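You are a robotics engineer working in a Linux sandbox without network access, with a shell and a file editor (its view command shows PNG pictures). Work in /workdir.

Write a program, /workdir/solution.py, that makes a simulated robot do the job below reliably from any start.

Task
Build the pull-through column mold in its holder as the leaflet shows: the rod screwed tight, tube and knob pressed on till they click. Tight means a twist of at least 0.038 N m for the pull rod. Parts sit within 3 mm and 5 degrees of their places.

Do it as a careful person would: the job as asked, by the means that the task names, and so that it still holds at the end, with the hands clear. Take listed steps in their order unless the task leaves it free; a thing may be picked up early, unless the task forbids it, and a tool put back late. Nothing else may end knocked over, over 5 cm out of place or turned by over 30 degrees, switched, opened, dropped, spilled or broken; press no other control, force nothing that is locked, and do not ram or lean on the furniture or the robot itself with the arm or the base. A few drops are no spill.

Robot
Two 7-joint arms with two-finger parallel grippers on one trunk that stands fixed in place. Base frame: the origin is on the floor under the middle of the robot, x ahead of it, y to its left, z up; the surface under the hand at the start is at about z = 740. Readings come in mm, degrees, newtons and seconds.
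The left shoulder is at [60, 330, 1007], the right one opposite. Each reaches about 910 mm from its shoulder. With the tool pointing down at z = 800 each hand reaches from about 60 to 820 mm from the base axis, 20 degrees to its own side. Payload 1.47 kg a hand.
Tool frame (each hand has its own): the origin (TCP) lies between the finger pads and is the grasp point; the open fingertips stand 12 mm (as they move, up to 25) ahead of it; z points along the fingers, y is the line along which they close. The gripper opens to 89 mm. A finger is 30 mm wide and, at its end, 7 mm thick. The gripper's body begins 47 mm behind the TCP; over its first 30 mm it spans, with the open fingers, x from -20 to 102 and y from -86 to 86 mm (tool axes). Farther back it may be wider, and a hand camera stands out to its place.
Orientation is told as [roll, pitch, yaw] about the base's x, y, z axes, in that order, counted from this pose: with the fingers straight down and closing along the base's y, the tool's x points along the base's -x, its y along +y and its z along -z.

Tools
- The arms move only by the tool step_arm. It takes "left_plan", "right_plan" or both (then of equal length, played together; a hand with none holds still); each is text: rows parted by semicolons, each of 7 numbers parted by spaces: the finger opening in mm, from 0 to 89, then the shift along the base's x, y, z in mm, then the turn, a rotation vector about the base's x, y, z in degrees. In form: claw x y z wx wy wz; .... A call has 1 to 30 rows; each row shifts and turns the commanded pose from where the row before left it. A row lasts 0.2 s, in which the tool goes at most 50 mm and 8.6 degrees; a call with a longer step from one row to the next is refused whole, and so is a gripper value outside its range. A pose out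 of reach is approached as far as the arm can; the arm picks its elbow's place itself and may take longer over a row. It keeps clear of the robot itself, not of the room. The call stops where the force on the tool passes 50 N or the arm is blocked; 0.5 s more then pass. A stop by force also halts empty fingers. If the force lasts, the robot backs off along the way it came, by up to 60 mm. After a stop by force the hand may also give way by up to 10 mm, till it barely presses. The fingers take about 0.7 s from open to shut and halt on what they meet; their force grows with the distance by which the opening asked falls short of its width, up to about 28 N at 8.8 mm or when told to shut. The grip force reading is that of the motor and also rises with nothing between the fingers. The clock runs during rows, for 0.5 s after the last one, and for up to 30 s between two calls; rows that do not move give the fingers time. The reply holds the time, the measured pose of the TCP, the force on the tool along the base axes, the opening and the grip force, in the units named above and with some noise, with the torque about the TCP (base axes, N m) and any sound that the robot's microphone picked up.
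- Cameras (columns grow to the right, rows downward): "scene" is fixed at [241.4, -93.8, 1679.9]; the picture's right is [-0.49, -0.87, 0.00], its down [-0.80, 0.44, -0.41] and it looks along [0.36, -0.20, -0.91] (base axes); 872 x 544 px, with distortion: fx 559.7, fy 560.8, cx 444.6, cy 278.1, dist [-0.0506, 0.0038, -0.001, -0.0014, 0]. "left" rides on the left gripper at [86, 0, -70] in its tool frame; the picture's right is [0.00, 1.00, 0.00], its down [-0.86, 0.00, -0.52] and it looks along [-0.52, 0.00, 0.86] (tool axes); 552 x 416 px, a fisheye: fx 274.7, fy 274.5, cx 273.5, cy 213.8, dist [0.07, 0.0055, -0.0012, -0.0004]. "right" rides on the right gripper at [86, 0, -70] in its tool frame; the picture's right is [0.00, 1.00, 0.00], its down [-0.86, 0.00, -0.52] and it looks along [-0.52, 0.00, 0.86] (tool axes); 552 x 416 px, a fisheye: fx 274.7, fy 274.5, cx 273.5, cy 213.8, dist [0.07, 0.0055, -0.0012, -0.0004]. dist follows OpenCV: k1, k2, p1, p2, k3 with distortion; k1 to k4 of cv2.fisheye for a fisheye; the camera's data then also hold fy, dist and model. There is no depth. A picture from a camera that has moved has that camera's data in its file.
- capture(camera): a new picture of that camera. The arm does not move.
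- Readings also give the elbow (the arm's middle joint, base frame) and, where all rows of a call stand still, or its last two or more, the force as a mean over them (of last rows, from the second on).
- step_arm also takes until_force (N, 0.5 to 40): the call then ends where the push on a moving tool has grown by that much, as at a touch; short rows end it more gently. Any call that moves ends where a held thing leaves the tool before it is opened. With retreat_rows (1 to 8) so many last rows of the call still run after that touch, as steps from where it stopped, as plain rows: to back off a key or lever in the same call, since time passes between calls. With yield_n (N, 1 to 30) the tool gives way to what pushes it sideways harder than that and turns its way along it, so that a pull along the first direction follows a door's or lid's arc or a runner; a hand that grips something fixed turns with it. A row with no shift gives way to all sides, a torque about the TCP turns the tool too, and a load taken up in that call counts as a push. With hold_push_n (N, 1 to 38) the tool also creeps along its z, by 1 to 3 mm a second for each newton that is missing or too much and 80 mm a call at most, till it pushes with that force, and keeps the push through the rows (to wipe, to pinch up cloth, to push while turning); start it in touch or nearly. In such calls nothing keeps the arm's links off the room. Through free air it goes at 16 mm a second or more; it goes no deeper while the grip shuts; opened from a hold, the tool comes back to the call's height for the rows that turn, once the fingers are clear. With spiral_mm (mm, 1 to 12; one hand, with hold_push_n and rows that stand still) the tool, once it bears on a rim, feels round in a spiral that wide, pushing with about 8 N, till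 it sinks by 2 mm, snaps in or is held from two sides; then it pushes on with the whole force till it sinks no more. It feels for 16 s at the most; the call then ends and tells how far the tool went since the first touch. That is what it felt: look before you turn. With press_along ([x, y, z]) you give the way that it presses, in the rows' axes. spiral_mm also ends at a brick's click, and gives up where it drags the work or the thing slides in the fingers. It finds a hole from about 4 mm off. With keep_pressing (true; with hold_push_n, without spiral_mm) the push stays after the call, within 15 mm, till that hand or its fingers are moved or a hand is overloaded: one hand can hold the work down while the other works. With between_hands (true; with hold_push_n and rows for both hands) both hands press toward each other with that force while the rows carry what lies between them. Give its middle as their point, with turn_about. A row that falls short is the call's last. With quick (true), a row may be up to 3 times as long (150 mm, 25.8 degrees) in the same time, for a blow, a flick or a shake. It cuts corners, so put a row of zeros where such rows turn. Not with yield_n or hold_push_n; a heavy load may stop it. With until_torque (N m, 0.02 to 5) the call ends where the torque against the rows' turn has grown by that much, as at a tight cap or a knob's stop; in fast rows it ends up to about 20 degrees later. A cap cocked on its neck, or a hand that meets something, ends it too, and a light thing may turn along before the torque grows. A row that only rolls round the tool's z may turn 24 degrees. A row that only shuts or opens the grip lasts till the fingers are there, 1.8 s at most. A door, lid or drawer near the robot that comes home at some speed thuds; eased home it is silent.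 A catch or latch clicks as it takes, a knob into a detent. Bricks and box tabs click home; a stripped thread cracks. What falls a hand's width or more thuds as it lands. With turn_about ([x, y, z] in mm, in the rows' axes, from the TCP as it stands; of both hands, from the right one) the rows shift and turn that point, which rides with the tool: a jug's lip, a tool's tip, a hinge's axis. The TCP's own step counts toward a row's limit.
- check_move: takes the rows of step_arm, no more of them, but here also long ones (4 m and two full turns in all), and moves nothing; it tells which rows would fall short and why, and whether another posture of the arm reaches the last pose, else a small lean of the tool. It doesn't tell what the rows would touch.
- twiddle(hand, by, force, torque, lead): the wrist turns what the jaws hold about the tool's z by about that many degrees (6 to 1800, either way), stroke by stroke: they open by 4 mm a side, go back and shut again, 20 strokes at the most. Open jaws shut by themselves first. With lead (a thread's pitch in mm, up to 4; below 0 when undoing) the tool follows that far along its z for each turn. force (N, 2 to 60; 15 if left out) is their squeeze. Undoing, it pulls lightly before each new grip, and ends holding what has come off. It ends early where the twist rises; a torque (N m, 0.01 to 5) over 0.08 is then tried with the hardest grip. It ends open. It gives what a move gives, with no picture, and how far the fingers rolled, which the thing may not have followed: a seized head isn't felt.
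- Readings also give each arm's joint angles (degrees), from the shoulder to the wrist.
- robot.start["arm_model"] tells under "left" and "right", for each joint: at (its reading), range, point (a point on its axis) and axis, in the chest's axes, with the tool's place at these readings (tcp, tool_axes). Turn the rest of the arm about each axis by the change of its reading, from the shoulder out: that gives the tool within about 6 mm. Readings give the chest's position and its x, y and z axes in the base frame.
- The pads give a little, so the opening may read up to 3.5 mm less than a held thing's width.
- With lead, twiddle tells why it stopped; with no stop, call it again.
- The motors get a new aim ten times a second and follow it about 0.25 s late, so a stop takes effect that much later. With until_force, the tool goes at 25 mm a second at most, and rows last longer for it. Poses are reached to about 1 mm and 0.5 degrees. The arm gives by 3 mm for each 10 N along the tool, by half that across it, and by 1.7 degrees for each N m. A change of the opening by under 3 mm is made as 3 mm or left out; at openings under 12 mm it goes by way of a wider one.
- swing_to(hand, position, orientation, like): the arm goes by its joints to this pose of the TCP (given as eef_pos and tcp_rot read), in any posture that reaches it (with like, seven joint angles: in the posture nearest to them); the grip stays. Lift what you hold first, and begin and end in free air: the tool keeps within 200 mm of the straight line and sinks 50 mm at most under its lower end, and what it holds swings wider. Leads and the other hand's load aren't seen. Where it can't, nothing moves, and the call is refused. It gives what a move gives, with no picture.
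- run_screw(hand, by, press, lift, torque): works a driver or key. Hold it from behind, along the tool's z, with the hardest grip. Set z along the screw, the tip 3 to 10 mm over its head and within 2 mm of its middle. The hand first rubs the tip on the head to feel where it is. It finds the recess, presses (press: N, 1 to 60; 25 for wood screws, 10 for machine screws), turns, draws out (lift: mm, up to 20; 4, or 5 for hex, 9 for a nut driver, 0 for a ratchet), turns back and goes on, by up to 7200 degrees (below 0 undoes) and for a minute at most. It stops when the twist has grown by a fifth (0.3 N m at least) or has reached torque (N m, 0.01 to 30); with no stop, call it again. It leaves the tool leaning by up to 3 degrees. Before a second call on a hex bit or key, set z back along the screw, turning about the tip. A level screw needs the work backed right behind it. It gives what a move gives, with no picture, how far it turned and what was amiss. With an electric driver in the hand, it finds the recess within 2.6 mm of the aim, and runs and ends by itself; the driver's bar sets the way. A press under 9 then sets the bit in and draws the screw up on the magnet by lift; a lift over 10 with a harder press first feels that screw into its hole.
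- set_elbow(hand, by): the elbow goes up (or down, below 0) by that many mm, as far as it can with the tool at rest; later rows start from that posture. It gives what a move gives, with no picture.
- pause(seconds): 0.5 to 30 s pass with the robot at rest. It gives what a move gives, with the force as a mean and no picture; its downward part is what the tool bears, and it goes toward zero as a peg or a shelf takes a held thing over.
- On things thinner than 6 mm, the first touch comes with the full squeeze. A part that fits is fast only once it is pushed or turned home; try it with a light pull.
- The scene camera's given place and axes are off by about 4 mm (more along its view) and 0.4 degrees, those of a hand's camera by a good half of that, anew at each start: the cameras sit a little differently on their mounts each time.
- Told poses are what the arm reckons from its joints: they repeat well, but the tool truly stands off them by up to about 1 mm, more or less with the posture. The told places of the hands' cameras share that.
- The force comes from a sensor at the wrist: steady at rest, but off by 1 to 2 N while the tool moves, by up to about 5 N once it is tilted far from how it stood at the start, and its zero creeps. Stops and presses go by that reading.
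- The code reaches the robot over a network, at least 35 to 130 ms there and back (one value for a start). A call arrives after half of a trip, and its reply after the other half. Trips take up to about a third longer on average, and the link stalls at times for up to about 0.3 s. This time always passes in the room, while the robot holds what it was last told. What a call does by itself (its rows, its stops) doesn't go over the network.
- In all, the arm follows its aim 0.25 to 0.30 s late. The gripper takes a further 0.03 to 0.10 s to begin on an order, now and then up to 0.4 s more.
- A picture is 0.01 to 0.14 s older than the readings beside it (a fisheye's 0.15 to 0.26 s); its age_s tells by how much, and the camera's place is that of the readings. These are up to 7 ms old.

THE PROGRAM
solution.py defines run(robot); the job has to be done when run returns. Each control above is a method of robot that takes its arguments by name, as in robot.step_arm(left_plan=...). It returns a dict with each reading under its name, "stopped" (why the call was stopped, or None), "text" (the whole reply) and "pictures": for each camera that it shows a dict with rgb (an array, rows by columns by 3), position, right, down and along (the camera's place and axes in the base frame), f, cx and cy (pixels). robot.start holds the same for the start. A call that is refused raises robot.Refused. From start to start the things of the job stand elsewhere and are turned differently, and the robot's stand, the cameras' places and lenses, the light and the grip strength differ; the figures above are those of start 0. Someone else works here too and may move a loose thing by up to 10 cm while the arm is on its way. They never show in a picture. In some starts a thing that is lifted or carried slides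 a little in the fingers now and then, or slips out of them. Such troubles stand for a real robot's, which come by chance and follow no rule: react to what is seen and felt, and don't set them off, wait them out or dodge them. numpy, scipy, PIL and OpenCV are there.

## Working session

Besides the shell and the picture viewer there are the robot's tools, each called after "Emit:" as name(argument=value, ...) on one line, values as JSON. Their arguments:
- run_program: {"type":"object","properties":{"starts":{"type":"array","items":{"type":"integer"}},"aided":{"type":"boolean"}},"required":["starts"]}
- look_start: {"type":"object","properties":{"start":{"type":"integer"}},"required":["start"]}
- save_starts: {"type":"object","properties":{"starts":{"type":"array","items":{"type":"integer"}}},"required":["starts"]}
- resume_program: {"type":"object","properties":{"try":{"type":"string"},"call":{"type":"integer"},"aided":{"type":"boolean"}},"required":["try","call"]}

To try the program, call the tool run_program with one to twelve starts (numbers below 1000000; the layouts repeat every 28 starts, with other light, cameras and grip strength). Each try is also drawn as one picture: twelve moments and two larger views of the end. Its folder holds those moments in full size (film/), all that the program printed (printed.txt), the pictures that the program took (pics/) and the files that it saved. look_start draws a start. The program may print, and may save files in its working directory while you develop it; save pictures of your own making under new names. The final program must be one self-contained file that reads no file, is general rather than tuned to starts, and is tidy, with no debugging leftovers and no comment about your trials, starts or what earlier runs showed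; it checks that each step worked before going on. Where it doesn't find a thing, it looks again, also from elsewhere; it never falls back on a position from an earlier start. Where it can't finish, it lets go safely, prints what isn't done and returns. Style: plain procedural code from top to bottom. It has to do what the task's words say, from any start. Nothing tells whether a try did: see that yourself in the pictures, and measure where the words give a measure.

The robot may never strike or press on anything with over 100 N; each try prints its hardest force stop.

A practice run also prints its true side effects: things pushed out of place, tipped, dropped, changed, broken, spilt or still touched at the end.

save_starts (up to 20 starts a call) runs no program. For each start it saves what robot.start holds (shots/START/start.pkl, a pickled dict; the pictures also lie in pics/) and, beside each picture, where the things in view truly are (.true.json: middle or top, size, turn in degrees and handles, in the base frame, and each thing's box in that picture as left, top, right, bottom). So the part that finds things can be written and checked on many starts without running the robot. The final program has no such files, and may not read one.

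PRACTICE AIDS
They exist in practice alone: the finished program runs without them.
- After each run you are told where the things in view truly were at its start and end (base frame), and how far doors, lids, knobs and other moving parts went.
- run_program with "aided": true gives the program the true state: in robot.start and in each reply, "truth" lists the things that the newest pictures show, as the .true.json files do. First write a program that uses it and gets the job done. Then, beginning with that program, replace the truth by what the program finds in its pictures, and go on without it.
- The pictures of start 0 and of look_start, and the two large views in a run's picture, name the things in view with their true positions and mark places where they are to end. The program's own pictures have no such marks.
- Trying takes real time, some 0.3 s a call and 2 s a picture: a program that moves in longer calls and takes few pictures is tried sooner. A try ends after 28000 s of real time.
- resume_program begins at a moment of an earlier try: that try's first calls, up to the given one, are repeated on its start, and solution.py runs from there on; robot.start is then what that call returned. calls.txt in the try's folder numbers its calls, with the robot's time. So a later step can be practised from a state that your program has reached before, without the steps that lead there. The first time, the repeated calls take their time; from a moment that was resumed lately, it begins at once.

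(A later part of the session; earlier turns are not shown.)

```bash
cd /workdir && cat v.py
```

```text
"""Builds the pull-through column mold in its holder, with the right hand and its camera.

Every part is found by fitting a model of it to pictures, taken with a grip that
is checked against everything else on the table, measured again in the fingers,
felt into its seat and then looked at.  Lengths are in mm and angles in degrees.
A pose is a 4 x 4 matrix; a part's own frame lies in the middle of its underside.
"""
import collections
import itertools
import types

import cv2
import numpy as np
from numpy.linalg import inv, norm
from scipy import ndimage
from scipy.spatial import KDTree
from scipy.spatial.transform import Rotation

ORDER = ["cup", "screen", "rod", "tube", "lid", "cone", "knob"]

# The outline of each thing, ring by ring: (height, radius) or (height, half x, half y).
RINGS = {
    "holder": [(0, 0, 0), (0, 44, 49), (20, 44, 49), (20, 29.7, 29.7), (10, 29.7, 29.7), (10, 0, 0)],
    "block": [(0, 0, 0), (0, 50, 24), (30, 50, 24), (30, 0, 0)],
    "cup": [(0, 0, 0), (0, 28.7, 28.7), (25, 28.7, 28.7), (25, 25.5, 25.5), (9, 25.5, 25.5),
            (9, 21.3, 21.3), (5, 21.3, 21.3), (5, 0, 0)],
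    "screen": [(0, 0, 0), (0, 21.1, 21.1), (3.8, 21.1, 21.1), (3.8, 18, 18), (3.7, 18, 18), (3.7, 7.5), (20, 7.5),
               (20, 2.9), (10, 2.9), (10, 0)],
    "rod": [(0, 0), (0, 2.5), (10, 2.5), (10, 4), (145, 4), (145, 2.5), (155, 2.5), (155, 0)],
    "tube": [(0, 22.7, 22.7), (0, 25, 25), (100, 25, 25), (100, 22.7, 22.7), (0, 22.7, 22.7), (0, 25, 25)],
    "lid": [(6, 8.5), (6, 19, 19), (0, 19, 19), (0, 21.3, 21.3), (6, 21.3, 21.3), (6, 24.8, 24.8),
            (16, 24.8, 24.8), (16, 8.5), (6, 8.5), (6, 19, 19)],
    "cone": [(0, 4.5), (0, 7.5), (14, 7.5), (14, 11.7), (17.5, 11.7), (34, 25.7), (44, 25.7), (44, 24),
             (35, 24), (16, 4.5), (0, 4.5), (0, 7.5)],
    "knob": [(0, 0), (0, 11.55), (18.5, 11.55), (19.8, 11.05), (22, 9), (22, 0)],
    "finger": [(0, 0, 0), (0, 14.5, 20), (2, 14.5, 20), (2, 15.5, 21), (7, 15.5, 21), (7, 0, 0)],
}
COLOUR = {"holder": "brown", "block": "pale", "cup": "teal", "screen": "orange", "rod": "pale",
          "tube": "pale", "lid": "teal", "cone": "pale", "knob": "black"}
# The tilts at which a thing can rest on the table, the likeliest first.
RESTS = {"holder": [0], "block": [0], "cup": [0, 90, 180], "screen": [0, 128, 180], "rod": [90], "tube": [90, 0],
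         "lid": [0, 90, 180], "cone": [0, 62, 180], "knob": [0, 90, 180]}
ROUND = ("rod", "cone", "knob")
EITHER_WAY_UP = ("rod", "tube")
# How sure a find has to be.
SURE = 1.05

DOWN = np.diag([-1.0, 1, -1, 1])
UP = np.array([0.0, 0, 1])

# What the program knows at the moment.
now = types.SimpleNamespace()


class Mishap(Exception):
    """A step that did not go as planned."""


# ---------------------------------------------------------------- geometry

def frame(shift=(0, 0, 0), turn=(0, 0, 0)):
    """The pose with this origin and this rotation vector."""
    pose = np.eye(4)
    pose[:3, :3] = cv2.Rodrigues(np.radians(np.array(turn, float)))[0]
    pose[:3, 3] = shift
    return pose


def turn_of(pose):
    return Rotation.from_matrix(pose[:3, :3]).as_rotvec(degrees=True)


def tilt_of(pose):
    return np.degrees(np.arccos(np.clip(pose[2, 2], -1, 1)))


def apply(pose, points):
    return np.asarray(points, float) @ pose[:3, :3].T + pose[:3, 3]


def unit(vectors):
    return vectors / np.maximum(norm(vectors, axis=-1, keepdims=True), 1e-9)


def loft(rings):
    """A model from its rings: pieces of edge with the faces on both sides, triangles and surface points."""
    angle = np.radians(np.arange(0, 360, 7.5))
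    circle = np.c_[np.cos(angle), np.sin(angle)]
    square = circle / np.abs(circle).max(1, keepdims=True)
    corner = np.array([np.c_[circle * ring[1] if len(ring) == 2 else square * ring[1:], np.full(48, ring[0])]
                       for ring in rings])
    beside = np.roll(corner, -1, 1)
    normal = unit(np.cross(beside[1:] - corner[:-1], corner[1:] - beside[:-1]))
    edges = [((corner[k] + beside[k]) / 2, beside[k] - corner[k], normal[k - 1], normal[k])
             for k in range(1, len(rings) - 1)]
    surface = list(corner)
    for k, rise in enumerate(np.diff(corner, axis=0)):
        count = int(norm(rise, axis=1).min() / 3) + 1
        for share in (np.arange(count) + 0.5) / count:
            surface.append(corner[k] + share * rise)
            if abs(rise[0, 2]) > 2:
                edges.append((surface[-1], rise / count, normal[k], np.roll(normal[k], 1, 0)))
    surface = np.concatenate([ring + share * (np.roll(ring, -1, 0) - ring) for share in (0, 0.33, 0.67) for ring in surface])
    surface = surface[np.unique(np.round(surface / 3), axis=0, return_index=True)[1]]
    few = corner[:, 6::12] if all(len(ring) == 3 for ring in rings) else corner
    next_few = np.roll(few, -1, 1)
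    triangles = np.concatenate([np.stack([few[:-1], next_few[:-1], next_few[1:]], 2),
                                np.stack([few[:-1], next_few[1:], few[1:]], 2)]).reshape(-1, 3, 3)
    point, along, face_a, face_b = (np.concatenate(column) for column in zip(*edges))
    corners = few.reshape(-1, 3)
    return dict(point=point, along=along, face_a=face_a, face_b=face_b, triangles=triangles, surface=surface,
                corners=corners, middle=(corners.max(0) + corners.min(0)) / 2, half=np.ptp(corners, axis=0) / 2)


MODEL = {name: loft(rings) for name, rings in RINGS.items()}


def middle_of(name, pose):
    return apply(pose, MODEL[name]["middle"])


def resting(name, tilt, yaw, place):
    """The pose of a thing that rests on the table with its middle over a place."""
    pose = frame(turn=(0, 0, yaw)) @ frame(turn=(0, tilt, 0))
    lowest = apply(pose, MODEL[name]["corners"])[:, 2].min()
    return frame([*(place[:2] - middle_of(name, pose)[:2]), now.table - lowest]) @ pose


def surfaces(names):
    return np.concatenate([np.zeros((0, 3))] + [apply(now.poses[name], MODEL[name]["surface"]) for name in names])


def fingertip(opening):
    """How far the fingertips stand ahead of the TCP."""
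    return np.sqrt(55 ** 2 - (opening / 2 - 9) ** 2) - 30


def hand_boxes(opening):
    """The hand as boxes in the tool's frame, each as its lowest and its highest corner."""
    gap, tip = opening / 2, fingertip(opening)
    finger = [(15.5, gap, gap + 7, tip - 42, tip), (8, gap, gap + 13, tip - 42, tip - 10),
              (14, gap - 4, gap + 26, -50, tip - 36), (14, 0, gap + 41, -90, -42)]
    boxes = [[(-x, y0, z0), (x, y1, z1)] for x, y0, y1, z0, z1 in finger]
    boxes += [[(-x, -y1, z0), (x, -y0, z1)] for x, y0, y1, z0, z1 in finger]
    boxes += [[(-24, -52, -85), (24, 52, -47)], [(-38, -52, -160), (38, 52, -85)], [(-53, -17, -118), (0, 17, -83)],
              [(72, -16, -101), (109, 16, -65)], [(30, -16, -132), (90, 16, -90)], [(-45, -45, -300), (45, 45, -160)]]
    return np.array(boxes, float)


def box_corners(boxes):
    return np.stack([boxes[:, pick, [0, 1, 2]] for pick in itertools.product((0, 1), repeat=3)], 1)


# ---------------------------------------------------------------- pictures

def project(view, points):
    """Where points in the camera's frame lie in its picture."""
    off_axis = np.hypot(points[..., 0], points[..., 1])
    angle = np.arctan2(off_axis, points[..., 2])
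    bent = angle * np.polyval([*view["dist"][3::-1], 1], angle ** 2) / np.maximum(off_axis, 1e-9)
    return points[..., :2] * bent[..., None] * (view["f"], view["fy"]) + (view["cx"], view["cy"])


def to_camera(view):
    return inv(view["tool"] @ now.mount)


def pixels(view, points):
    return project(view, apply(to_camera(view), points))


def value_at(image, places):
    """An image's values at these pixels, and those of its border for pixels outside of it."""
    places = np.clip(places + 0.5, 0, (image.shape[1] - 1, image.shape[0] - 1)).astype(int)
    return image[places[..., 1], places[..., 0]]


def outline(places):
    return cv2.convexHull(places.astype(np.float32))[:, 0]


def silhouette(view, name, pose):
    return outline(pixels(view, apply(pose, MODEL[name]["corners"]))).round().astype(int)


def ramp(values, low, high):
    return np.clip((values - low) / (high - low), 0, 1)


def develop(view, margin=5):
    """Balance a picture on the table's wood, sort its pixels by colour and mark those the hand leaves free."""
    view["image"] = cv2.GaussianBlur(view["rgb"] * np.float32((110, 90, 60) / now.wood), (0, 0), 0.7)
    red, green, blue = np.log((cv2.GaussianBlur(view["image"], (0, 0), 0.7) + 1) / np.float32((111, 91, 61))).transpose(2, 0, 1)
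    tape = ramp(blue - green, 0.45, 0.55) * ramp(green - red, 0.25, 0.35)
    teal = ramp(green - red, 0.35, 0.55) * (1 - tape)
    orange = ramp(red - blue, 0.22, 0.42) * ramp(red - green, 0.05, 0.15)
    brown = ramp(red + 0.7 * blue - 1.7 * green, 0.03, 0.12) * ramp(green, -0.2, -0.5) * (1 - orange)
    plain = (1 - teal) * (1 - orange) * (1 - brown)
    dark = ramp(green - 0.7 * (blue - red), -0.65, -0.9)
    pale = ramp(blue - red, 0.14, 0.3)
    view.update(teal=teal, orange=orange, brown=brown, black=(1 - teal) * (1 - 0.4 * np.maximum(brown, orange)) * ramp(green - 0.7 * (blue - red), -0.5, -0.85),
                pale=plain * pale * (1 - tape) * ramp(green, -0.9, -0.6),
                table=np.maximum(plain * (1 - pale) * (1 - dark), cv2.dilate(tape, np.ones((5, 5)))))
    hand = np.ones(red.shape, np.uint8)
    cv2.circle(hand, (int(view["cx"]), int(view["cy"])), 325, 0, -1)
    for corners in box_corners(hand_boxes(view["opening"])[:8]):
        cv2.fillConvexPoly(hand, outline(project(view, apply(inv(now.mount), corners))).astype(int), 1)
    hand[int(project(view, apply(inv(now.mount), (17, 0, -47)))[1]):] = 1
    view["free"] = np.float32(1 - cv2.dilate(hand, np.ones((2 * margin + 1,) * 2, np.uint8)))
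    view["free"][[0, -1]] = view["free"][:, [0, -1]] = 0


def finger_poses(opening):
    """The poses of both fingers' models in the tool's frame."""
    return [frame((0, side * opening / 2, fingertip(opening) - 21), (-90 * side, 0, 0)) for side in (-1, 1)]


def hidden(points, triangles):
    """Which points lie behind one of the triangles, all in the camera's frame."""
    side_a, side_b, back = triangles[:, 1] - triangles[:, 0], triangles[:, 2] - triangles[:, 0], -triangles[:, 0]
    normal = np.cross(side_a, side_b)
    facing = -points @ normal.T
    facing[np.abs(facing) < 1e-9] = 1e-9
    a = points @ np.cross(side_b, back).T / facing
    b = points @ np.cross(back, side_a).T / facing
    share = (back * normal).sum(1) / facing
    return ((a >= 0) & (b >= 0) & (a + b <= 1) & (share > 0) & (share < 1 - 0.6 / norm(points, axis=1)[:, None])).any(1)


def edges_in_view(view, name, pose, others):
    """The pieces of a model's outline and creases that a picture should show; the pose is in the camera's frame."""
    model = MODEL[name]
    sight = unit(inv(pose)[:3, 3] - model["point"])
    a, b = (sight * model["face_a"]).sum(1), (sight * model["face_b"]).sum(1)
    crease = (model["face_a"] * model["face_b"]).sum(1) < 0.85
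    shown = ((a > 0) != (b > 0)) | (crease & (np.minimum(a, b) > 0.12))
    points = apply(pose, model["point"])
    if name == "finger":
        shown &= (apply(now.mount, points)[:, 2] > fingertip(view["opening"]) - 22) & (model["point"][:, 2] != 2)
    else:
        shown &= value_at(view["free"], project(view, points)) > 0
    shown = np.flatnonzero(shown)
    for other, where in [(name, pose)] + [(other, to_camera(view) @ where) for other, where in others.items()]:
        off = norm(np.cross(unit(points[shown]), middle_of(other, where)), axis=1)
        near = off < norm(MODEL[other]["half"])
        shown = np.setdiff1d(shown, shown[near][hidden(points[shown[near]], apply(where, MODEL[other]["triangles"]))])
    return model["point"][shown], model["along"][shown]


def match_edges(view, points, alongs, reach):
    """For each piece of edge: the picture's nearest edge, the way across it, its clearness and the piece's length."""
    start, end = project(view, points - alongs / 2), project(view, points + alongs / 2)
    place, along = project(view, points), unit(end - start)
    across = along[:, ::-1] * (-1, 1)
    steps = np.arange(-reach - 1, reach + 1.1, 0.5)
    profile = 0
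    for aside in (-1.5, 0, 1.5):
        line = np.float32((place + aside * along)[:, None] + steps[:, None] * across[:, None])
        profile = profile + cv2.remap(view["image"], line, None, cv2.INTER_CUBIC, borderMode=cv2.BORDER_REPLICATE) / 3
    slope = norm(profile[:, 2:] - profile[:, :-2], axis=2)
    peak = (slope[:, 1:-1] >= slope[:, 2:]) & (slope[:, 1:-1] > slope[:, :-2])
    worth = peak * np.sqrt(slope[:, 1:-1]) * np.exp(-(steps[2:-2] / reach) ** 2)
    best = worth.argmax(1)
    before, top, after = (slope[np.arange(len(best)), best + k] for k in range(3))
    offset = steps[best + 2] + np.clip(0.25 * (before - after) / np.minimum(before - 2 * top + after, -1e-6), -1, 1)
    return (place + offset[:, None] * across, across, ramp(top, 1.5, 8) * (worth.max(1) > 0),
            np.minimum(norm(end - start, axis=1), 6))


def align(items, poses_for, leeway, reaches):
    """Vary some numbers, from zero and within about their leeway, till models lie on the pictures' edges.

    An item is a picture, a model's name and the things that may hide it; poses_for gives each item's pose in
    the camera's frame.  Returns the numbers and, for each item, the lengths of edge that fit and that do not.
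    """
    numbers = np.zeros(len(leeway))
    stiffness = np.diag(np.array(leeway, float) ** -2)
    lengths = np.zeros((len(items), 2))
    for reach in reaches:
        poses = poses_for(numbers)
        if reach in (reaches[0], 2):
            edges = {k: edges_in_view(view, name, poses[k], others) for k, (view, name, others) in enumerate(items)}
            edges = {k: edge for k, edge in edges.items() if len(edge[0])}
        if not edges:
            return numbers, lengths
        found, across, clear, length = map(np.concatenate, zip(*(
            match_edges(items[k][0], apply(poses[k], point), along @ poses[k][:3, :3].T, reach)
            for k, (point, along) in edges.items())))

        def misses(trial):
            moved = poses_for(trial)
            places = np.concatenate([project(items[k][0], apply(moved[k], edge[0])) for k, edge in edges.items()])
            return ((places - found) * across).sum(1)

        miss = misses(numbers)
        gradient = np.array([misses(numbers + step) - miss for step in 0.01 * np.eye(len(numbers))]).T / 0.01
        for _ in range(4):
            weight = clear * length / 3 / (1 + (4 * miss / reach) ** 2)
            change = -np.linalg.solve(gradient.T * weight @ gradient + stiffness,
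                                      gradient.T @ (weight * miss) + stiffness @ numbers)
            numbers, miss = numbers + change, miss + gradient @ change
    owner = np.concatenate([np.full(len(edge[0]), k) for k, edge in edges.items()])
    good = clear * (np.abs(miss) < 0.9)
    np.add.at(lengths, owner, np.c_[good, 1 - good] * length[:, None])
< truncated lines 305-323 >
...hes)
    pose = moved(numbers)
    good, bad = lengths.sum(0)
    rim = sum(cv2.arcLength(outline(pixels(view, apply(pose, MODEL[name]["corners"]))), True)
              for view, length in zip(views, lengths) if length.any())
    return pose, good / (good + bad + 1), (good - bad / 2) / (rim + 1)


def overlap(name, pose, views, shifts, on_table=False):
    """For each shift of a thing: how far the pictures show its colour inside its outline and not around it."""
    model = MODEL[name]
    coloured = 30 if name == "block" else 0  # the block's sides mirror the table
    surface, corners = (points[points[:, 2] >= coloured] for points in (model["surface"], model["corners"]))
    surface, corners = apply(pose, surface[::len(surface) // 70 + 1]), apply(pose, corners)
    middle = middle_of(name, pose)
    sums = np.zeros((4, len(shifts)))
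    for view in views:
        inside, rim = pixels(view, surface), outline(pixels(view, corners))
        run = np.r_[0, np.cumsum(norm(np.roll(rim, -1, 0) - rim, axis=1))]
        rim = np.array([np.interp(np.arange(32) / 32 * run[-1], run, [*axis, axis[0]]) for axis in rim.T]).T
        outward = unit(np.roll(rim, -1, 0) - np.roll(rim, 1, 0))[:, ::-1] * (1, -1)
        moves = (pixels(view, middle + shifts) - pixels(view, middle))[:, None]
        for row, places in ((0, inside + unit(rim.mean(0) - inside) + moves), (2, rim + 2.5 * outward + moves)):
            free, value = value_at(view["free"], places), value_at(view[COLOUR[name]], places)
            if row and on_table:
                value = 0.7 * value + 0.3 * (1 - value_at(view["table"], places))
            sums[row:row + 2] += (free * value).mean(1), free.mean(1)
    return sums[0] / (sums[1] + 0.1) - (sums[2] + 0.05) / (sums[3] + 0.1)


def best_overlap(name, poses, views, shifts, on_table=False):
    """The best of some poses, each with each of some shifts, and its score."""
    scores = np.array([overlap(name, pose, views, shifts, on_table) for pose in poses]) - 0.001 * norm(shifts, axis=1)
    pose, shift = np.unravel_index(scores.argmax(), scores.shape)
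    return frame(shifts[shift]) @ poses[pose], scores.max()


def grid(*axes):
    return np.stack(np.meshgrid(*axes, indexing="ij"), -1).reshape(-1, len(axes)).astype(float)


def turned(name, pose, turn):
    """A thing's pose after a turn about its middle."""
    middle = middle_of(name, pose)
    return frame(middle, turn) @ frame(-middle) @ pose


def flipped(name, pose):
    return turned(name, pose, 180 * pose[:3, 0])


# ---------------------------------------------------------------- finding things on the table

FLOOR_X, FLOOR_Y = np.arange(160, 1100, 4), np.arange(-900, 300, 4)
FLOOR_SHAPE = (len(FLOOR_X), len(FLOOR_Y))


def mosaic(views, colour, height, doubt=0.3):
    """How much of a colour the pictures show over each cell of the table at a height; less where few of them show it."""
    cells = grid(FLOOR_X, FLOOR_Y, [height])
    total = count = 0
    for view in views:
        places = pixels(view, cells)
        free = value_at(view["free"], places)
        total, count = total + free * value_at(view[colour], places), count + free
    return (total / (count + doubt)).reshape(FLOOR_SHAPE)


def without_others(view, name):
    """A picture in which the other known parts no longer count for this thing's colour."""
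    colour = view[COLOUR[name]].copy()
    for other, pose in now.poses.items():
        if other not in (name, "rod") and COLOUR[other] == COLOUR[name]:
            cv2.fillConvexPoly(colour, silhouette(view, other, pose), 0.2)
    return {**view, COLOUR[name]: colour}


def supported(name, pose):
    """Whether a thing in this pose touches the table or another known thing, and is not sunk in the table."""
    points = apply(pose, MODEL[name]["surface"])
    height = points[:, 2].min() - now.table
    return height > -4 and (height < 5 or KDTree(points).query(surfaces(set(now.poses) - {name}), distance_upper_bound=6)[0].min() < 6)


def settle(name, pose, views):
    """Fit a thing that lies flat or, if the pictures clearly say so, leans on something; returns its pose and the evidence."""
    flat, _, evidence = max((fit(name, pose, views, (10, 10, 1, 0.01, 0.01, 10), reaches=(*first, 2, 1.5, 1.5))
                             for first in ((7, 5, 3), (2,))), key=lambda result: result[2])
    flat[2, 3] = pose[2, 3]
    leaning, _, more = fit(name, pose, views, (8, 8, 8, 10, 10, 10), reaches=(7, 7, 5, 3, 2, 1.5, 1.5))
    return (leaning, more - 0.2) if more - 0.2 > evidence and supported(name, leaning) else (flat, evidence)


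def search(name, views, floor):
    """The pose in which the pictures show a thing on the table, or None, and how sure that is."""
    model = MODEL[name]
    views = [without_others(view, name) for view in views]
    seen = floor * mosaic(views, COLOUR[name], now.table + min(2 * model["half"][2], 35) - 5)
    size = model["half"][1] / 4
    blobs = ndimage.gaussian_filter(seen, size / 2) - ndimage.gaussian_filter(seen, size * 1.6)
    peaks = np.argwhere((blobs == ndimage.maximum_filter(blobs, int(1.5 * size) + 1)) & (blobs > 0.1))
    span = model["half"].max() * np.linspace(-0.48, 0.48, 9)
    guesses = []
    for i, j in sorted(peaks, key=lambda peak: -blobs[tuple(peak)])[:10]:
        place = np.array([FLOOR_X[i], FLOOR_Y[j], now.table])
        near = [view for view in views if value_at(view["free"], pixels(view, place))]
        on_holder = name in ORDER and norm(place - now.poses["holder"][:3, 3]) < 60
        for tilt in RESTS[name]:
            period = 360 if tilt % 180 else 1 if name in ROUND else 90 if name in ORDER else 180
            poses = [resting(name, tilt, yaw, place) for yaw in range(0, period, 15)]
            shifts = grid(span, span, (0, 10, 20) if on_holder else [0])
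            guesses.append((*best_overlap(name, poses, near, shifts, True), near, tilt))
    results = [(None, 0)]
    for pose, score, near, tilt in sorted(guesses, key=lambda guess: -guess[1])[:12]:
        if score > max(0.2, max(sure for _, sure in results) - 1):
            poses = [turned(name, pose, (0, 0, yaw)) for yaw in (0, -4, 4, -8, 8)]
            pose, score = best_overlap(name, poses, near, grid(span / 3, span / 3, [0]), True)
            pose, evidence = settle(name, pose, near)
            results.append((pose, score + 0.7 * evidence + 0.05 * (tilt == RESTS[name][0])))
    return max(results, key=lambda result: result[1])


def pointing(direction):
    """The least turn that brings the upward axis into some direction."""
    return frame(turn=unit(np.cross(UP, direction)) * np.degrees(np.arccos(unit(direction)[2])))


def brightest(volume, levels, spacing, count):
    """The places of the highest peaks in a volume over the table."""
    peaks = np.argwhere((volume == ndimage.maximum_filter(volume, spacing)) & (volume > 0.4 * volume.max()))
    i, j, k = peaks[np.argsort(-volume[tuple(peaks.T)])[:count]].T
    return np.c_[FLOOR_X[i], FLOOR_Y[j], now.table + levels[k]]


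def search_askew(name, views, floor):
    """Like search, for a part that may lean in any way on other things."""
    views = [without_others(view, name) for view in views]
    levels = np.arange(4, 200, 8)
    seen = np.stack([floor * mosaic(views, COLOUR[name], now.table + level, 1) for level in levels], -1)
    size = MODEL[name]["half"].mean() / np.array([4, 4, 8])
    blobs = ndimage.gaussian_filter(seen ** 2, size / 2) - ndimage.gaussian_filter(seen ** 2, size * 1.6)
    heights, yaws = np.linspace(-0.995, 0.995, 150), 137.5 * np.arange(150)
    turns = [frame(turn=(0, 0, yaw)) @ frame(turn=(0, np.degrees(np.arccos(height)), 0)) @ frame(turn=(0, 0, spin))
             for height, yaw in zip(heights, yaws) for spin in range(0, 1 if name in ROUND else 90, 15)]
    steps = grid(*[(0, -1, 1)] * 3)
    results = [(None, 0)]
    for place in brightest(blobs, levels, 9, 4):
        near = [view for view in views if value_at(view["free"], pixels(view, place))]
        guesses = [best_overlap(name, [frame(place) @ turn @ frame(-MODEL[name]["middle"])], near, 4 * steps) for turn in turns]
        for pose, score in sorted(guesses, key=lambda guess: -guess[1])[:12]:
            if score > max(0.25, max(sure for _, sure in results) - 1.2):
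                for step in (8, 4):
                    pose, score = best_overlap(name, [turned(name, pose, step * turn) for turn in steps], near, step / 3 * steps)
                pose, _, evidence = fit(name, pose, near, (5, 5, 5, 8, 8, 8), reaches=(6, 4, 3, 2, 1.5, 1.5))
                if supported(name, pose):
                    results.append((pose, score + 0.7 * (evidence - 0.2)))
    return max(results, key=lambda result: result[1])


def rod_in_block(views):
    """The rod's pose if it stands in one of the block's holes, or None, and how sure that is."""
    results = [(None, 0)]
    for x in (-31.5, 31.5) if "block" in now.poses else ():
        hole = frame((*apply(now.poses["block"], (x, 0, 0))[:2], now.table + 22))
        for lean, yaw in [(0, 0)] + [(4, yaw) for yaw in range(0, 360, 30)]:
            pose = hole @ frame(turn=(0, 0, yaw)) @ frame(turn=(0, lean, 0)) @ frame(-18 * UP)
            pose, share, _ = fit("rod", pose, views, (1, 1, 0.5, 0.5, 0.5, 0.01), reaches=(3, 2, 1.5))
            results.append((pose, 2.3 * share))
    return max(results, key=lambda result: result[1])


def thin_things(view):
    """How much each pixel looks like thin bare metal."""
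    thick = cv2.dilate(cv2.morphologyEx(view["pale"], cv2.MORPH_OPEN, np.ones((13, 13))), np.ones((9, 9)))
    return without_others(view, "rod")["pale"] * (view["table"] < 1) * (1 - 0.8 * thick)


def rod_fallen(views, floor):
    """The pose of a fallen rod, from a line in space on which all pictures show something thin, and how sure that is."""
    levels = np.arange(0, 160, 4)
    marked = [{**view, "thin": thin_things(view)} for view in views]
    seen = np.stack([floor * mosaic(marked, "thin", now.table + level, 1.5) for level in levels], -1)
    peaks = brightest(ndimage.gaussian_filter(seen, 0.7), levels, 5, 250)
    start, end = peaks[np.argwhere(np.abs(norm(peaks - peaks[:, None], axis=2) - 95) < 55).T]
    along = unit(end - start)
    lines = start[:, None] + along[:, None] * np.arange(-112, 156, 4)[:, None]
    values = ndimage.map_coordinates(seen, ((lines - (FLOOR_X[0], FLOOR_Y[0], now.table)) / 4).T, order=1).T
    scores = ndimage.uniform_filter1d(values, 38, mode="constant")
    results, tried = [(None, 0)], np.zeros((1, 3))
    for k in np.argsort(-scores.max(1))[:2000]:
        middle = lines[k, scores[k].argmax()]
        if norm(middle - tried, axis=1).min() > 6 and len(results) < 9:
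            tried = np.r_[tried, [middle]]
            pose = frame(middle) @ pointing(along[k] * np.copysign(1, along[k, 2])) @ frame(-MODEL["rod"]["middle"])
            pose, share, evidence = fit("rod", pose, views, (4, 4, 6, 3, 3, 0.01), pose, reaches=(5, 4, 3, 2, 1.5, 1.5))
            if supported("rod", pose) and middle_of("rod", pose)[2] > now.table + 2:
                trace("line", middle, along[k], scores[k].max(), middle_of("rod", pose), tilt_of(pose), share, evidence)
                results.append((pose, 1.2 * (scores[k].max() + share)))
    return max(results, key=lambda result: result[1])


def table_cells(views):
    """The cells of the table's top up to its near and its right edge, and those of them free of large things."""
    wood = ndimage.gaussian_filter(mosaic(views, "table", now.table), 2) > 0.5
    near = np.argmax(wood.mean(1) > 0.55)
    side = np.argmax(wood[near:near + 90].mean(0) > 0.55)
    table = np.zeros(FLOOR_SHAPE, bool)
    table[near + 3:, side + 3:] = True
    patches, _ = ndimage.label(table & ~ndimage.grey_opening(~wood & table, 30))
    return table, patches == np.bincount(patches[patches > 0]).argmax()


def map_clutter(views, table):
    """Points on whatever else stands on the table: all that no picture shows to be open air or a known thing."""
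    levels = np.arange(3, 290, 6)
    cells = grid(FLOOR_X, FLOOR_Y, [now.table])
    height = np.where(ndimage.binary_erosion(table, iterations=3), levels[-1], 0).ravel()
    ranges = []
    for view in views:
        reach = np.float32(view["table"] > 0.5) * 1e4
        for name, pose in now.poses.items():
            patch = np.zeros(reach.shape, np.uint8)
            cv2.fillConvexPoly(patch, silhouette(view, name, pose), 1)
            far = norm(apply(to_camera(view) @ pose, MODEL[name]["corners"]), axis=1).max()
            reach = np.maximum(reach, cv2.dilate(patch, np.ones((5, 5))) * (far + 10))
        ranges.append(reach * view["free"])
    for level in levels[:-1]:
        for view, reach in zip(views, ranges):
            solid = np.flatnonzero(height > level)
            points = apply(to_camera(view), cells[solid] + (0, 0, level))
            height[solid[norm(points, axis=1) < value_at(reach, project(view, points))]] = level
    height = ndimage.grey_closing(ndimage.grey_opening(height.reshape(FLOOR_SHAPE), 3), 5)
    lean = 3 * FLOOR_X[:, None]  # the leaflets lean away, which no picture from the front can show
    height = np.minimum(height, np.minimum.accumulate(np.maximum(height, 12) - lean) + lean)
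    now.open_floor = table & (height < 5)
    solid = height[:, :, None] > levels
    solid[:, :, 1:] |= solid[:, :, :-1]
    i, j, k = np.nonzero(solid & ~ndimage.binary_erosion(solid, border_value=1))
    now.clutter = np.c_[FLOOR_X[i], FLOOR_Y[j], now.table + levels[k]]


def wood_colour(views):
    """The usual colour of the table in some pictures."""
    colours = []
    for view in views:
        places = pixels(view, grid(range(400, 750, 12), range(-650, -50, 12), [now.table]))
        colours.append(value_at(view["rgb"], places[((places > 10) & (places < (540, 235))).all(1)]))
    return np.median(np.concatenate(colours), 0)


def calibrate(views):
    """Fit the camera's place on the hand, and the holder's on the table, to pictures of the holder and the fingers."""
    mount, holder = now.mount, now.poses["holder"]
    items = [(view, "holder", {}) for view in views] + [(view, "finger", {}) for view in views for _ in (0, 1)]

    def corrected(numbers):
        return mount @ frame(numbers[:3], numbers[3:6]), frame(numbers[6:9]) @ holder @ frame(turn=(0, 0, numbers[9]))

    def poses_for(numbers):
        camera, pose = corrected(numbers)
        return ([inv(view["tool"] @ camera) @ pose for view in views]
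                + [inv(camera) @ finger for view in views for finger in finger_poses(view["opening"])])

    numbers, lengths = align(items, poses_for, (4, 4, 4, 1, 1, 1, 10, 10, 10, 5), (12, 8, 5, 3, 2, 1.5, 1.5))
    now.mount, now.poses["holder"] = corrected(numbers)
    trace("calibrate", now.mount[:3, 3], numbers[3:6], now.poses["holder"][:3, 3], turn_of(now.poses["holder"])[2], lengths[:, 0] / (lengths.sum(1) + 1))
    return lengths[:, 0].sum() / (lengths.sum() + 1)
```

```bash
cd /workdir && cat p.py dev.py chaos.py
```

```text
# ---------------------------------------------------------------- planning

SHOULDER = np.array([60.0, -330, 1007])
WIDE = 89
STAND_OFF = 65

# The ways to grip each part: its width there, the opening that holds it and the one that is then read (cup and
# cone are soft), and some spots, the best first: a height on its axis, and how far the fingers reach beyond that.
Grip = collections.namedtuple("Grip", "width asked held spots")
GRIPS = {
    "cup": [Grip(57.4, 48, 50, [(19, 7), (19, 4), (19, 1), (9, 5)])],
    "screen": [Grip(15, 0, 14.6, [(15, 5), (15, 2)]), Grip(42.2, 0, 42.2, [(2, 4)])],
    "rod": [Grip(8, 0, 8, [(135, 18), (125, 8), (125, 2)])],
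    "tube": [Grip(50, 0, 50, [(72, 15), (72, 8), (88, 8), (55, 12)])],
    "lid": [Grip(50, 0, 50.3, [(11, 4), (11, 2), (11, 0)])],
    "cone": [Grip(51.4, 47, 50, [(39, 8), (39, 4), (30, 5), (30, 0)])],
    "knob": [Grip(23.7, 0, 23.7, [(12, 6), (12, 2), (8, -2)])],
}
# The tilts at which a part is let go on the table, so that it comes to rest no worse than it lay.
PARKED = {"cup": [0, 90], "screen": [0, 45, 128], "rod": [90], "tube": [90], "lid": [0, 90], "cone": [0, 62, 90], "knob": [0, 90]}

# The rims that each part passes on its way in, from the top down: the thing that bears the rim, the rim's
# height on that thing, and how far the part then still sinks.
RIMS = {"cup": [("holder", 20, 10)], "screen": [("cup", 9, 4)], "rod": [("screen", 20, 4)],
        "tube": [("cup", 25, 15)], "lid": [("tube", 100, 6)], "cone": [("rod", 145, 55), ("lid", 16, 14)],
        "knob": [("rod", 155, 9)]}
# How far a part sinks beyond that when it is screwed or pressed home.
HOME = {"rod": 6, "tube": 1, "knob": 1}


def hand_pose(place, yaw=180, tilt=(0, 0)):
    return frame(place, (*tilt, 0)) @ frame(turn=(0, 0, yaw)) @ DOWN


def raised(pose, height):
    return frame(height * UP) @ pose


def backed(tool, distance=STAND_OFF):
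    return tool @ frame(-distance * UP)


def yaw_of(pose):
    return np.degrees(np.arctan2(pose[1, 0] - pose[0, 1], pose[0, 0] + pose[1, 1]))


def bearing(tool):
    return np.degrees(np.arctan2(*(tool[:3, 3] - SHOULDER)[1::-1]))


def numbers_of(tool):
    """A tool pose as its place, its yaw within the wrist's range and its tilt."""
    tilt = unit(np.cross(tool[:3, 2], UP)) * tilt_of(tool @ DOWN)
    return np.r_[tool[:3, 3], (yaw_of(tool @ DOWN) - bearing(tool)) % 360 + bearing(tool), tilt[:2]]


def path_through(tools, step, turn=7):
    """Tool poses that lead from the first of some through the others, in even steps."""
    path = [tools[0]]
    for start, end in itertools.pairwise(map(numbers_of, tools)):
        count = int(max(norm((end - start)[:3]) / step, norm((end - start)[3:]) / turn)) + 1
        path += [hand_pose(row[:3], row[3], row[4:]) for row in np.linspace(start, end, count + 1)[1:]]
    return path


def strain(tool):
    """How near a tool pose lies to a limit of the right arm: under 1 if it is safely within reach."""
    ahead = tool[:3, 2]
    forearm = flange = backed(tool, 246.6)[:3, 3] - SHOULDER
    for _ in range(3):
        outward = unit(forearm - forearm @ ahead * ahead)
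        wrist = flange - 76.3 * outward
        line, length = unit(wrist), norm(wrist)
        droop = np.arccos(min((length ** 2 + 351.1 ** 2 - 297.7 ** 2) / (2 * length * 351.1), 1)) + np.radians(12.75)
        forearm = np.cos(droop) * line - np.sin(droop) * unit(UP - line[2] * line)
    bend, roll = np.degrees(np.arccos(np.clip((forearm @ ahead, outward @ tool[:3, 0]), -1, 1)))
    twist = abs(numbers_of(tool)[3] - bearing(tool) - 180)
    return max((length - 520) / 120, (48 - bend) / 30, roll / 160, twist / 140, (350 - norm(wrist[:2])) / 150,
               (260 - wrist[0]) / 150, tilt_of(tool @ DOWN) / 70)


def obstacles(*ignored):
    return np.r_[now.clutter, surfaces(name for name in now.poses if name not in ignored)]


def clearance(boxes, pose, points):
    """The least distance, up to 20 mm, from boxes in a pose's frame to some points."""
    points = apply(inv(pose), points)
    points = points[((points > boxes.min((0, 1)) - 20) & (points < boxes.max((0, 1)) + 20)).all(1)]
    return norm(np.maximum(np.maximum(boxes[:, :1] - points, points - boxes[:, 1:]), 0), axis=2).min(initial=20)


def headroom(boxes, pose):
    return apply(pose, box_corners(boxes))[..., 2].min() - now.table


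def seat_pose(name, rim=-1):
    """Where a part comes to lie, upright under one of the rims that it passes."""
    base, height, depth = RIMS[name][rim]
    return frame(apply(now.poses[base], height * UP) - depth * UP, (0, 0, yaw_of(now.poses[base])))


def top_of_column():
    return max(apply(now.poses[name], MODEL[name]["corners"])[:, 2].max() for name in ["holder", *now.built])


def best_hand(name, grip, hold, poses, lift, loose, fixed):
    """The best way to apply a grip to a part in one of some poses: its cost, the tool's pose, the opening and that pose.

    The hold is the tool's pose in the part's frame, up to the part's symmetry.  The hand keeps well away from
    loose points, may come close to fixed ones, and can lift the part that far.
    """
    width, _, held, _ = grip
    options = []
    for pose, turn in itertools.product(poses, range(0, 360, 15 if name in ROUND else 90)):
        tool = pose @ frame(turn=(0, 0, turn)) @ hold
        if tool[2, 2] < -0.3 and headroom(hand_boxes(held), tool) > 1.5 and strain(tool) < 1:
            worst = max(strain(tool), strain(backed(tool)), strain(raised(tool, lift)))
            if worst < 1:
                options.append((worst ** 4 + abs(numbers_of(tool)[3] - 180) / 600, tool, pose))
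    best = (np.inf, None, None, None)
    for cost, tool, pose in sorted(options, key=lambda option: option[0]):
        if cost + 0.37 >= best[0]:
            break
        own = np.r_[fixed, apply(pose, MODEL[name]["surface"])]
        if clearance(hand_boxes(held), tool, fixed) < 1.2:
            continue
        for play in (14, 7):
            swept = hand_boxes(width + play) - [STAND_OFF * UP, 0 * UP]
            if clearance(swept, tool, own) > 1.2:
                room = min(clearance(np.r_[swept, hand_boxes(held), hand_boxes(WIDE) - STAND_OFF * UP], tool, loose), 15)
                total = cost + 4 / max(room, 0.01) + 1.5 / play
                if room > 1.5 and total < best[0]:
                    best = (total, tool, width + play, pose)
    return best


def holds_for(name):
    """All ways to hold a part, as cost, grip and the tool's pose in the part's frame; the last take it with a corner of the pads."""
    holds = []
    for kind, grip in enumerate(GRIPS[name]):
        spots = [(height, depth, 0) for height, depth in grip.spots]
        spots += [(grip.spots[0][0], depth, side * (15.5 - depth)) for depth in (5, 2.5, 1.5) for side in (-1, 1)]
        for (rank, (height, depth, aside)), pitch in itertools.product(enumerate(spots), range(-165, 181, 15)):
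            if depth > 0 or abs(abs(pitch) - 90) > 20:
                hold = frame(height * UP, (0, pitch, 0)) @ DOWN @ frame((aside, 0, depth - fingertip(grip.held)))
                holds.append((3 * kind + 0.25 * rank + abs(aside) / 5 + (pitch / 50) ** 2 + abs(pitch) / 60, grip, hold))
    return sorted(holds, key=lambda option: option[0])


def plan_move(name, goals, lift, ignored=()):
    """The best way to take a part to one of some poses, or None."""
    pose, fixed = now.poses[name], ["holder", *now.built]
    starts = [pose, flipped(name, pose)] if name in EITHER_WAY_UP else [pose]
    loose, fixed = obstacles(name, *fixed, *ignored), surfaces(fixed)
    best, plan = np.inf, None
    for cost, grip, hold in holds_for(name):
        if cost + 0.75 < best:
            take_cost, take, opening, start = best_hand(name, grip, hold, starts, 45, loose, fixed)
            if cost + take_cost + 0.37 < best:
                put_cost, put, release, goal = best_hand(name, grip, hold, goals, lift, loose, fixed)
                if cost + take_cost + put_cost < best:
                    best = cost + take_cost + put_cost
                    plan = types.SimpleNamespace(name=name, grip=grip, hold=hold, start=start, take=take, opening=opening,
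                                                 goal=goal, put=put, release=release)
    trace("plan", name, best, plan and (numbers_of(plan.take), plan.opening, numbers_of(plan.put), plan.release, plan.hold[:3, 3]))
    return plan


def parking_places(name):
    """Some open places on the table that the hand reaches with ease, the best first."""
    floor = now.open_floor.copy()
    taken = surfaces(set(now.poses) - {name})
    floor[np.clip(np.searchsorted(FLOOR_X, taken[:, 0]), 0, len(FLOOR_X) - 1),
          np.clip(np.searchsorted(FLOOR_Y, taken[:, 1]), 0, len(FLOOR_Y) - 1)] = False
    cells = grid(FLOOR_X, FLOOR_Y)
    room = np.minimum(4 * ndimage.distance_transform_edt(floor).ravel(), 110)
    worth = room - np.abs(norm(cells - SHOULDER[:2], axis=1) - 500) / 3 - np.abs(cells[:, 1] - SHOULDER[1]) / 10
    places = []
    for _ in range(3):
        places.append(cells[worth.argmax()])
        worth[norm(cells - places[-1], axis=1) < 80] = -np.inf
    return places


def parking_moves(name, tilts):
    """Ways to set a part down in the open at one of some tilts, the best first."""
    for tilt, place in itertools.product(tilts, parking_places(name)):
        goals = [resting(name, tilt, yaw, place) for yaw in range(0, 360 if tilt else 1, 45)]
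        while plan := plan_move(name, goals, 45):
            yield plan
            goals = [goal for goal in goals if goal is not plan.goal]


def next_move(name):
    """The move that brings a part to its seat, or else one that turns it over or clears the way for that."""
    seat = seat_pose(name)
    lift = top_of_column() + 25 - seat[2, 3]
    plan = plan_move(name, [seat], lift)
    if plan:
        return plan, True
    ends = np.array([middle_of(name, now.poses[name]), seat[:3, 3]])[:, :2]
    beside = [other for other in ORDER if other in now.poses and other not in (name, *now.built)
              and norm(ends - middle_of(other, now.poses[other])[:2], axis=1).min() < 170]
    for part in (name, *beside):
        if part == name or plan_move(name, [seat], lift, [part]):
            for plan in parking_moves(part, PARKED[part]):
                before, now.poses[part] = now.poses[part], plan.goal
                helps = plan_move(name, [seat], lift)
                now.poses[part] = before
                if helps:
                    return plan, False
    for part in (name, *beside):
        pose = now.poses[part]
        for plan in parking_moves(part, sorted({*PARKED[part], *RESTS[part]})):
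            if tilt_of(plan.goal) < tilt_of(pose) - 30 or norm(middle_of(part, plan.goal) - middle_of(part, pose)) > 50:
                return plan, False
    raise Mishap(f"no grip reaches the {name}")


def route(goal):
    """Two tool poses by way of which the hand and its load get to a goal, as directly as leaves room."""
    points = obstacles(now.load)

    def room(tool):
        shapes = [(hand_boxes(now.opening), tool)]
        if now.load:
            model = MODEL[now.load]
            shapes.append((np.array([[model["middle"] - model["half"], model["middle"] + model["half"]]]), tool @ now.held))
        return min(min(clearance(boxes, pose, points), headroom(boxes, pose)) for boxes, pose in shapes)

    wanted = min(15, room(now.aim), room(goal)) - 1
    options = []
    for rise, pull in sorted(itertools.product((0, 30, 70, 120, 180, 250), (0, 50, 110)), key=sum):
        height = max(now.aim[2, 3], goal[2, 3], min(max(now.aim[2, 3], goal[2, 3]) + rise, 1080))
        vias = [frame((*pull * unit((SHOULDER - tool[:3, 3])[:2]), height - tool[2, 3])) @ tool for tool in (now.aim, goal)]
        path = path_through([now.aim, *vias, goal], 25)[1:]
        options.append((min(min(room(tool), wanted + 200 * (1.05 - strain(tool))) for tool in path), vias))
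        if options[-1][0] >= wanted:
            break
    trace("route", rise, pull, wanted, options[-1][0])
    return max(options, key=lambda option: option[0])[1]


import pickle, time, traceback
np.set_printoptions(precision=2, suppress=True, linewidth=250)
def fmt(a):
    if isinstance(a, (float, np.floating)): return '%.2f' % a
    if isinstance(a, np.ndarray): return '[' + ' '.join('%.2f' % x for x in a.ravel()) + ']'
    if isinstance(a, (list, tuple)): return '(' + ' '.join(map(fmt, a)) + ')'
    return str(a)
def trace(*a):
    line = '%d ' % getattr(getattr(now, 'robot', None), 'n', 0) + ' '.join(map(fmt, a))
    with open('log.txt', 'a') as f: f.write(line + '\n')
class Rec:
    def __init__(s, robot, n=0):
        s.r = robot; s.start = robot.start; s.Refused = robot.Refused; s.n = n
        s.f = open('rec.pkl', 'wb'); pickle.dump(('start', {'n': n}, dict(robot.start)), s.f)
    def __getattr__(s, k):
        def call(**kw):
            r = getattr(s.r, k)(**kw); s.n += 1
            pickle.dump((k, kw, dict(r)), s.f); s.f.flush()
            if r.get('stopped') and 'changed by' not in r['stopped']: trace('STOP', r['stopped'][:150])
            if r.get('heard'): trace('HEARD', r['heard'])
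            return r
        return call
def state():
    return {k: tuple(v) if k == 'grip' else v for k, v in now.__dict__.items() if k != 'robot'}
def snapped(fn):
    def call(*a, **kw):
        with open('snaps.pkl', 'ab') as f: pickle.dump((now.robot.n, fn.__name__, [x for x in a if isinstance(x, str)], state()), f)
        return fn(*a, **kw)
    return call
for _k in ('bring', 'screw_tight', 'press_home', 'take_stock', 'feel_in', 'inspect', 'locate', 'recover', 'next_move'):
    globals()[_k] = snapped(globals()[_k])
_run = run
def run(robot):
    try: _run(Rec(robot))
    except Exception: print(traceback.format_exc()[-900:]); trace('CRASH')


import sys
CHAOS = dict.fromkeys(ORDER, 1)
_travel = travel
def travel(goal):
    if now.load and sys._getframe(1).f_code.co_name == 'feel_in' and CHAOS.get(now.load, 0) > 0:
        CHAOS[now.load] -= 1
        rng = np.random.default_rng(int(abs(now.tool[:3, 3].sum() * 1000)))
        path = path_through([now.aim, *route(goal), goal], 45)
        k = min(int(rng.uniform(0.1, 1.15) * len(path)), len(path) - 1)
        rows = [" ".join(f"{x:.3f}" for x in (now.claw if i < k - 1 else min(now.grip.width + 14, 89), *(b - a)[:3, 3], *turn_of(b @ inv(a)))) for i, (a, b) in enumerate(itertools.pairwise(path[:k + 2]))]
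        now.aim = path[:k + 2][-1]; now.claw = min(now.grip.width + 14, 89)
        trace('DROP', now.load, k, len(path), (path[k] @ now.held)[:3, 3] - seat_pose(now.load)[:3, 3])
        send(rows + [f'{now.claw} 0 0 0 0 0 0'] * 2)
    _travel(goal)
```

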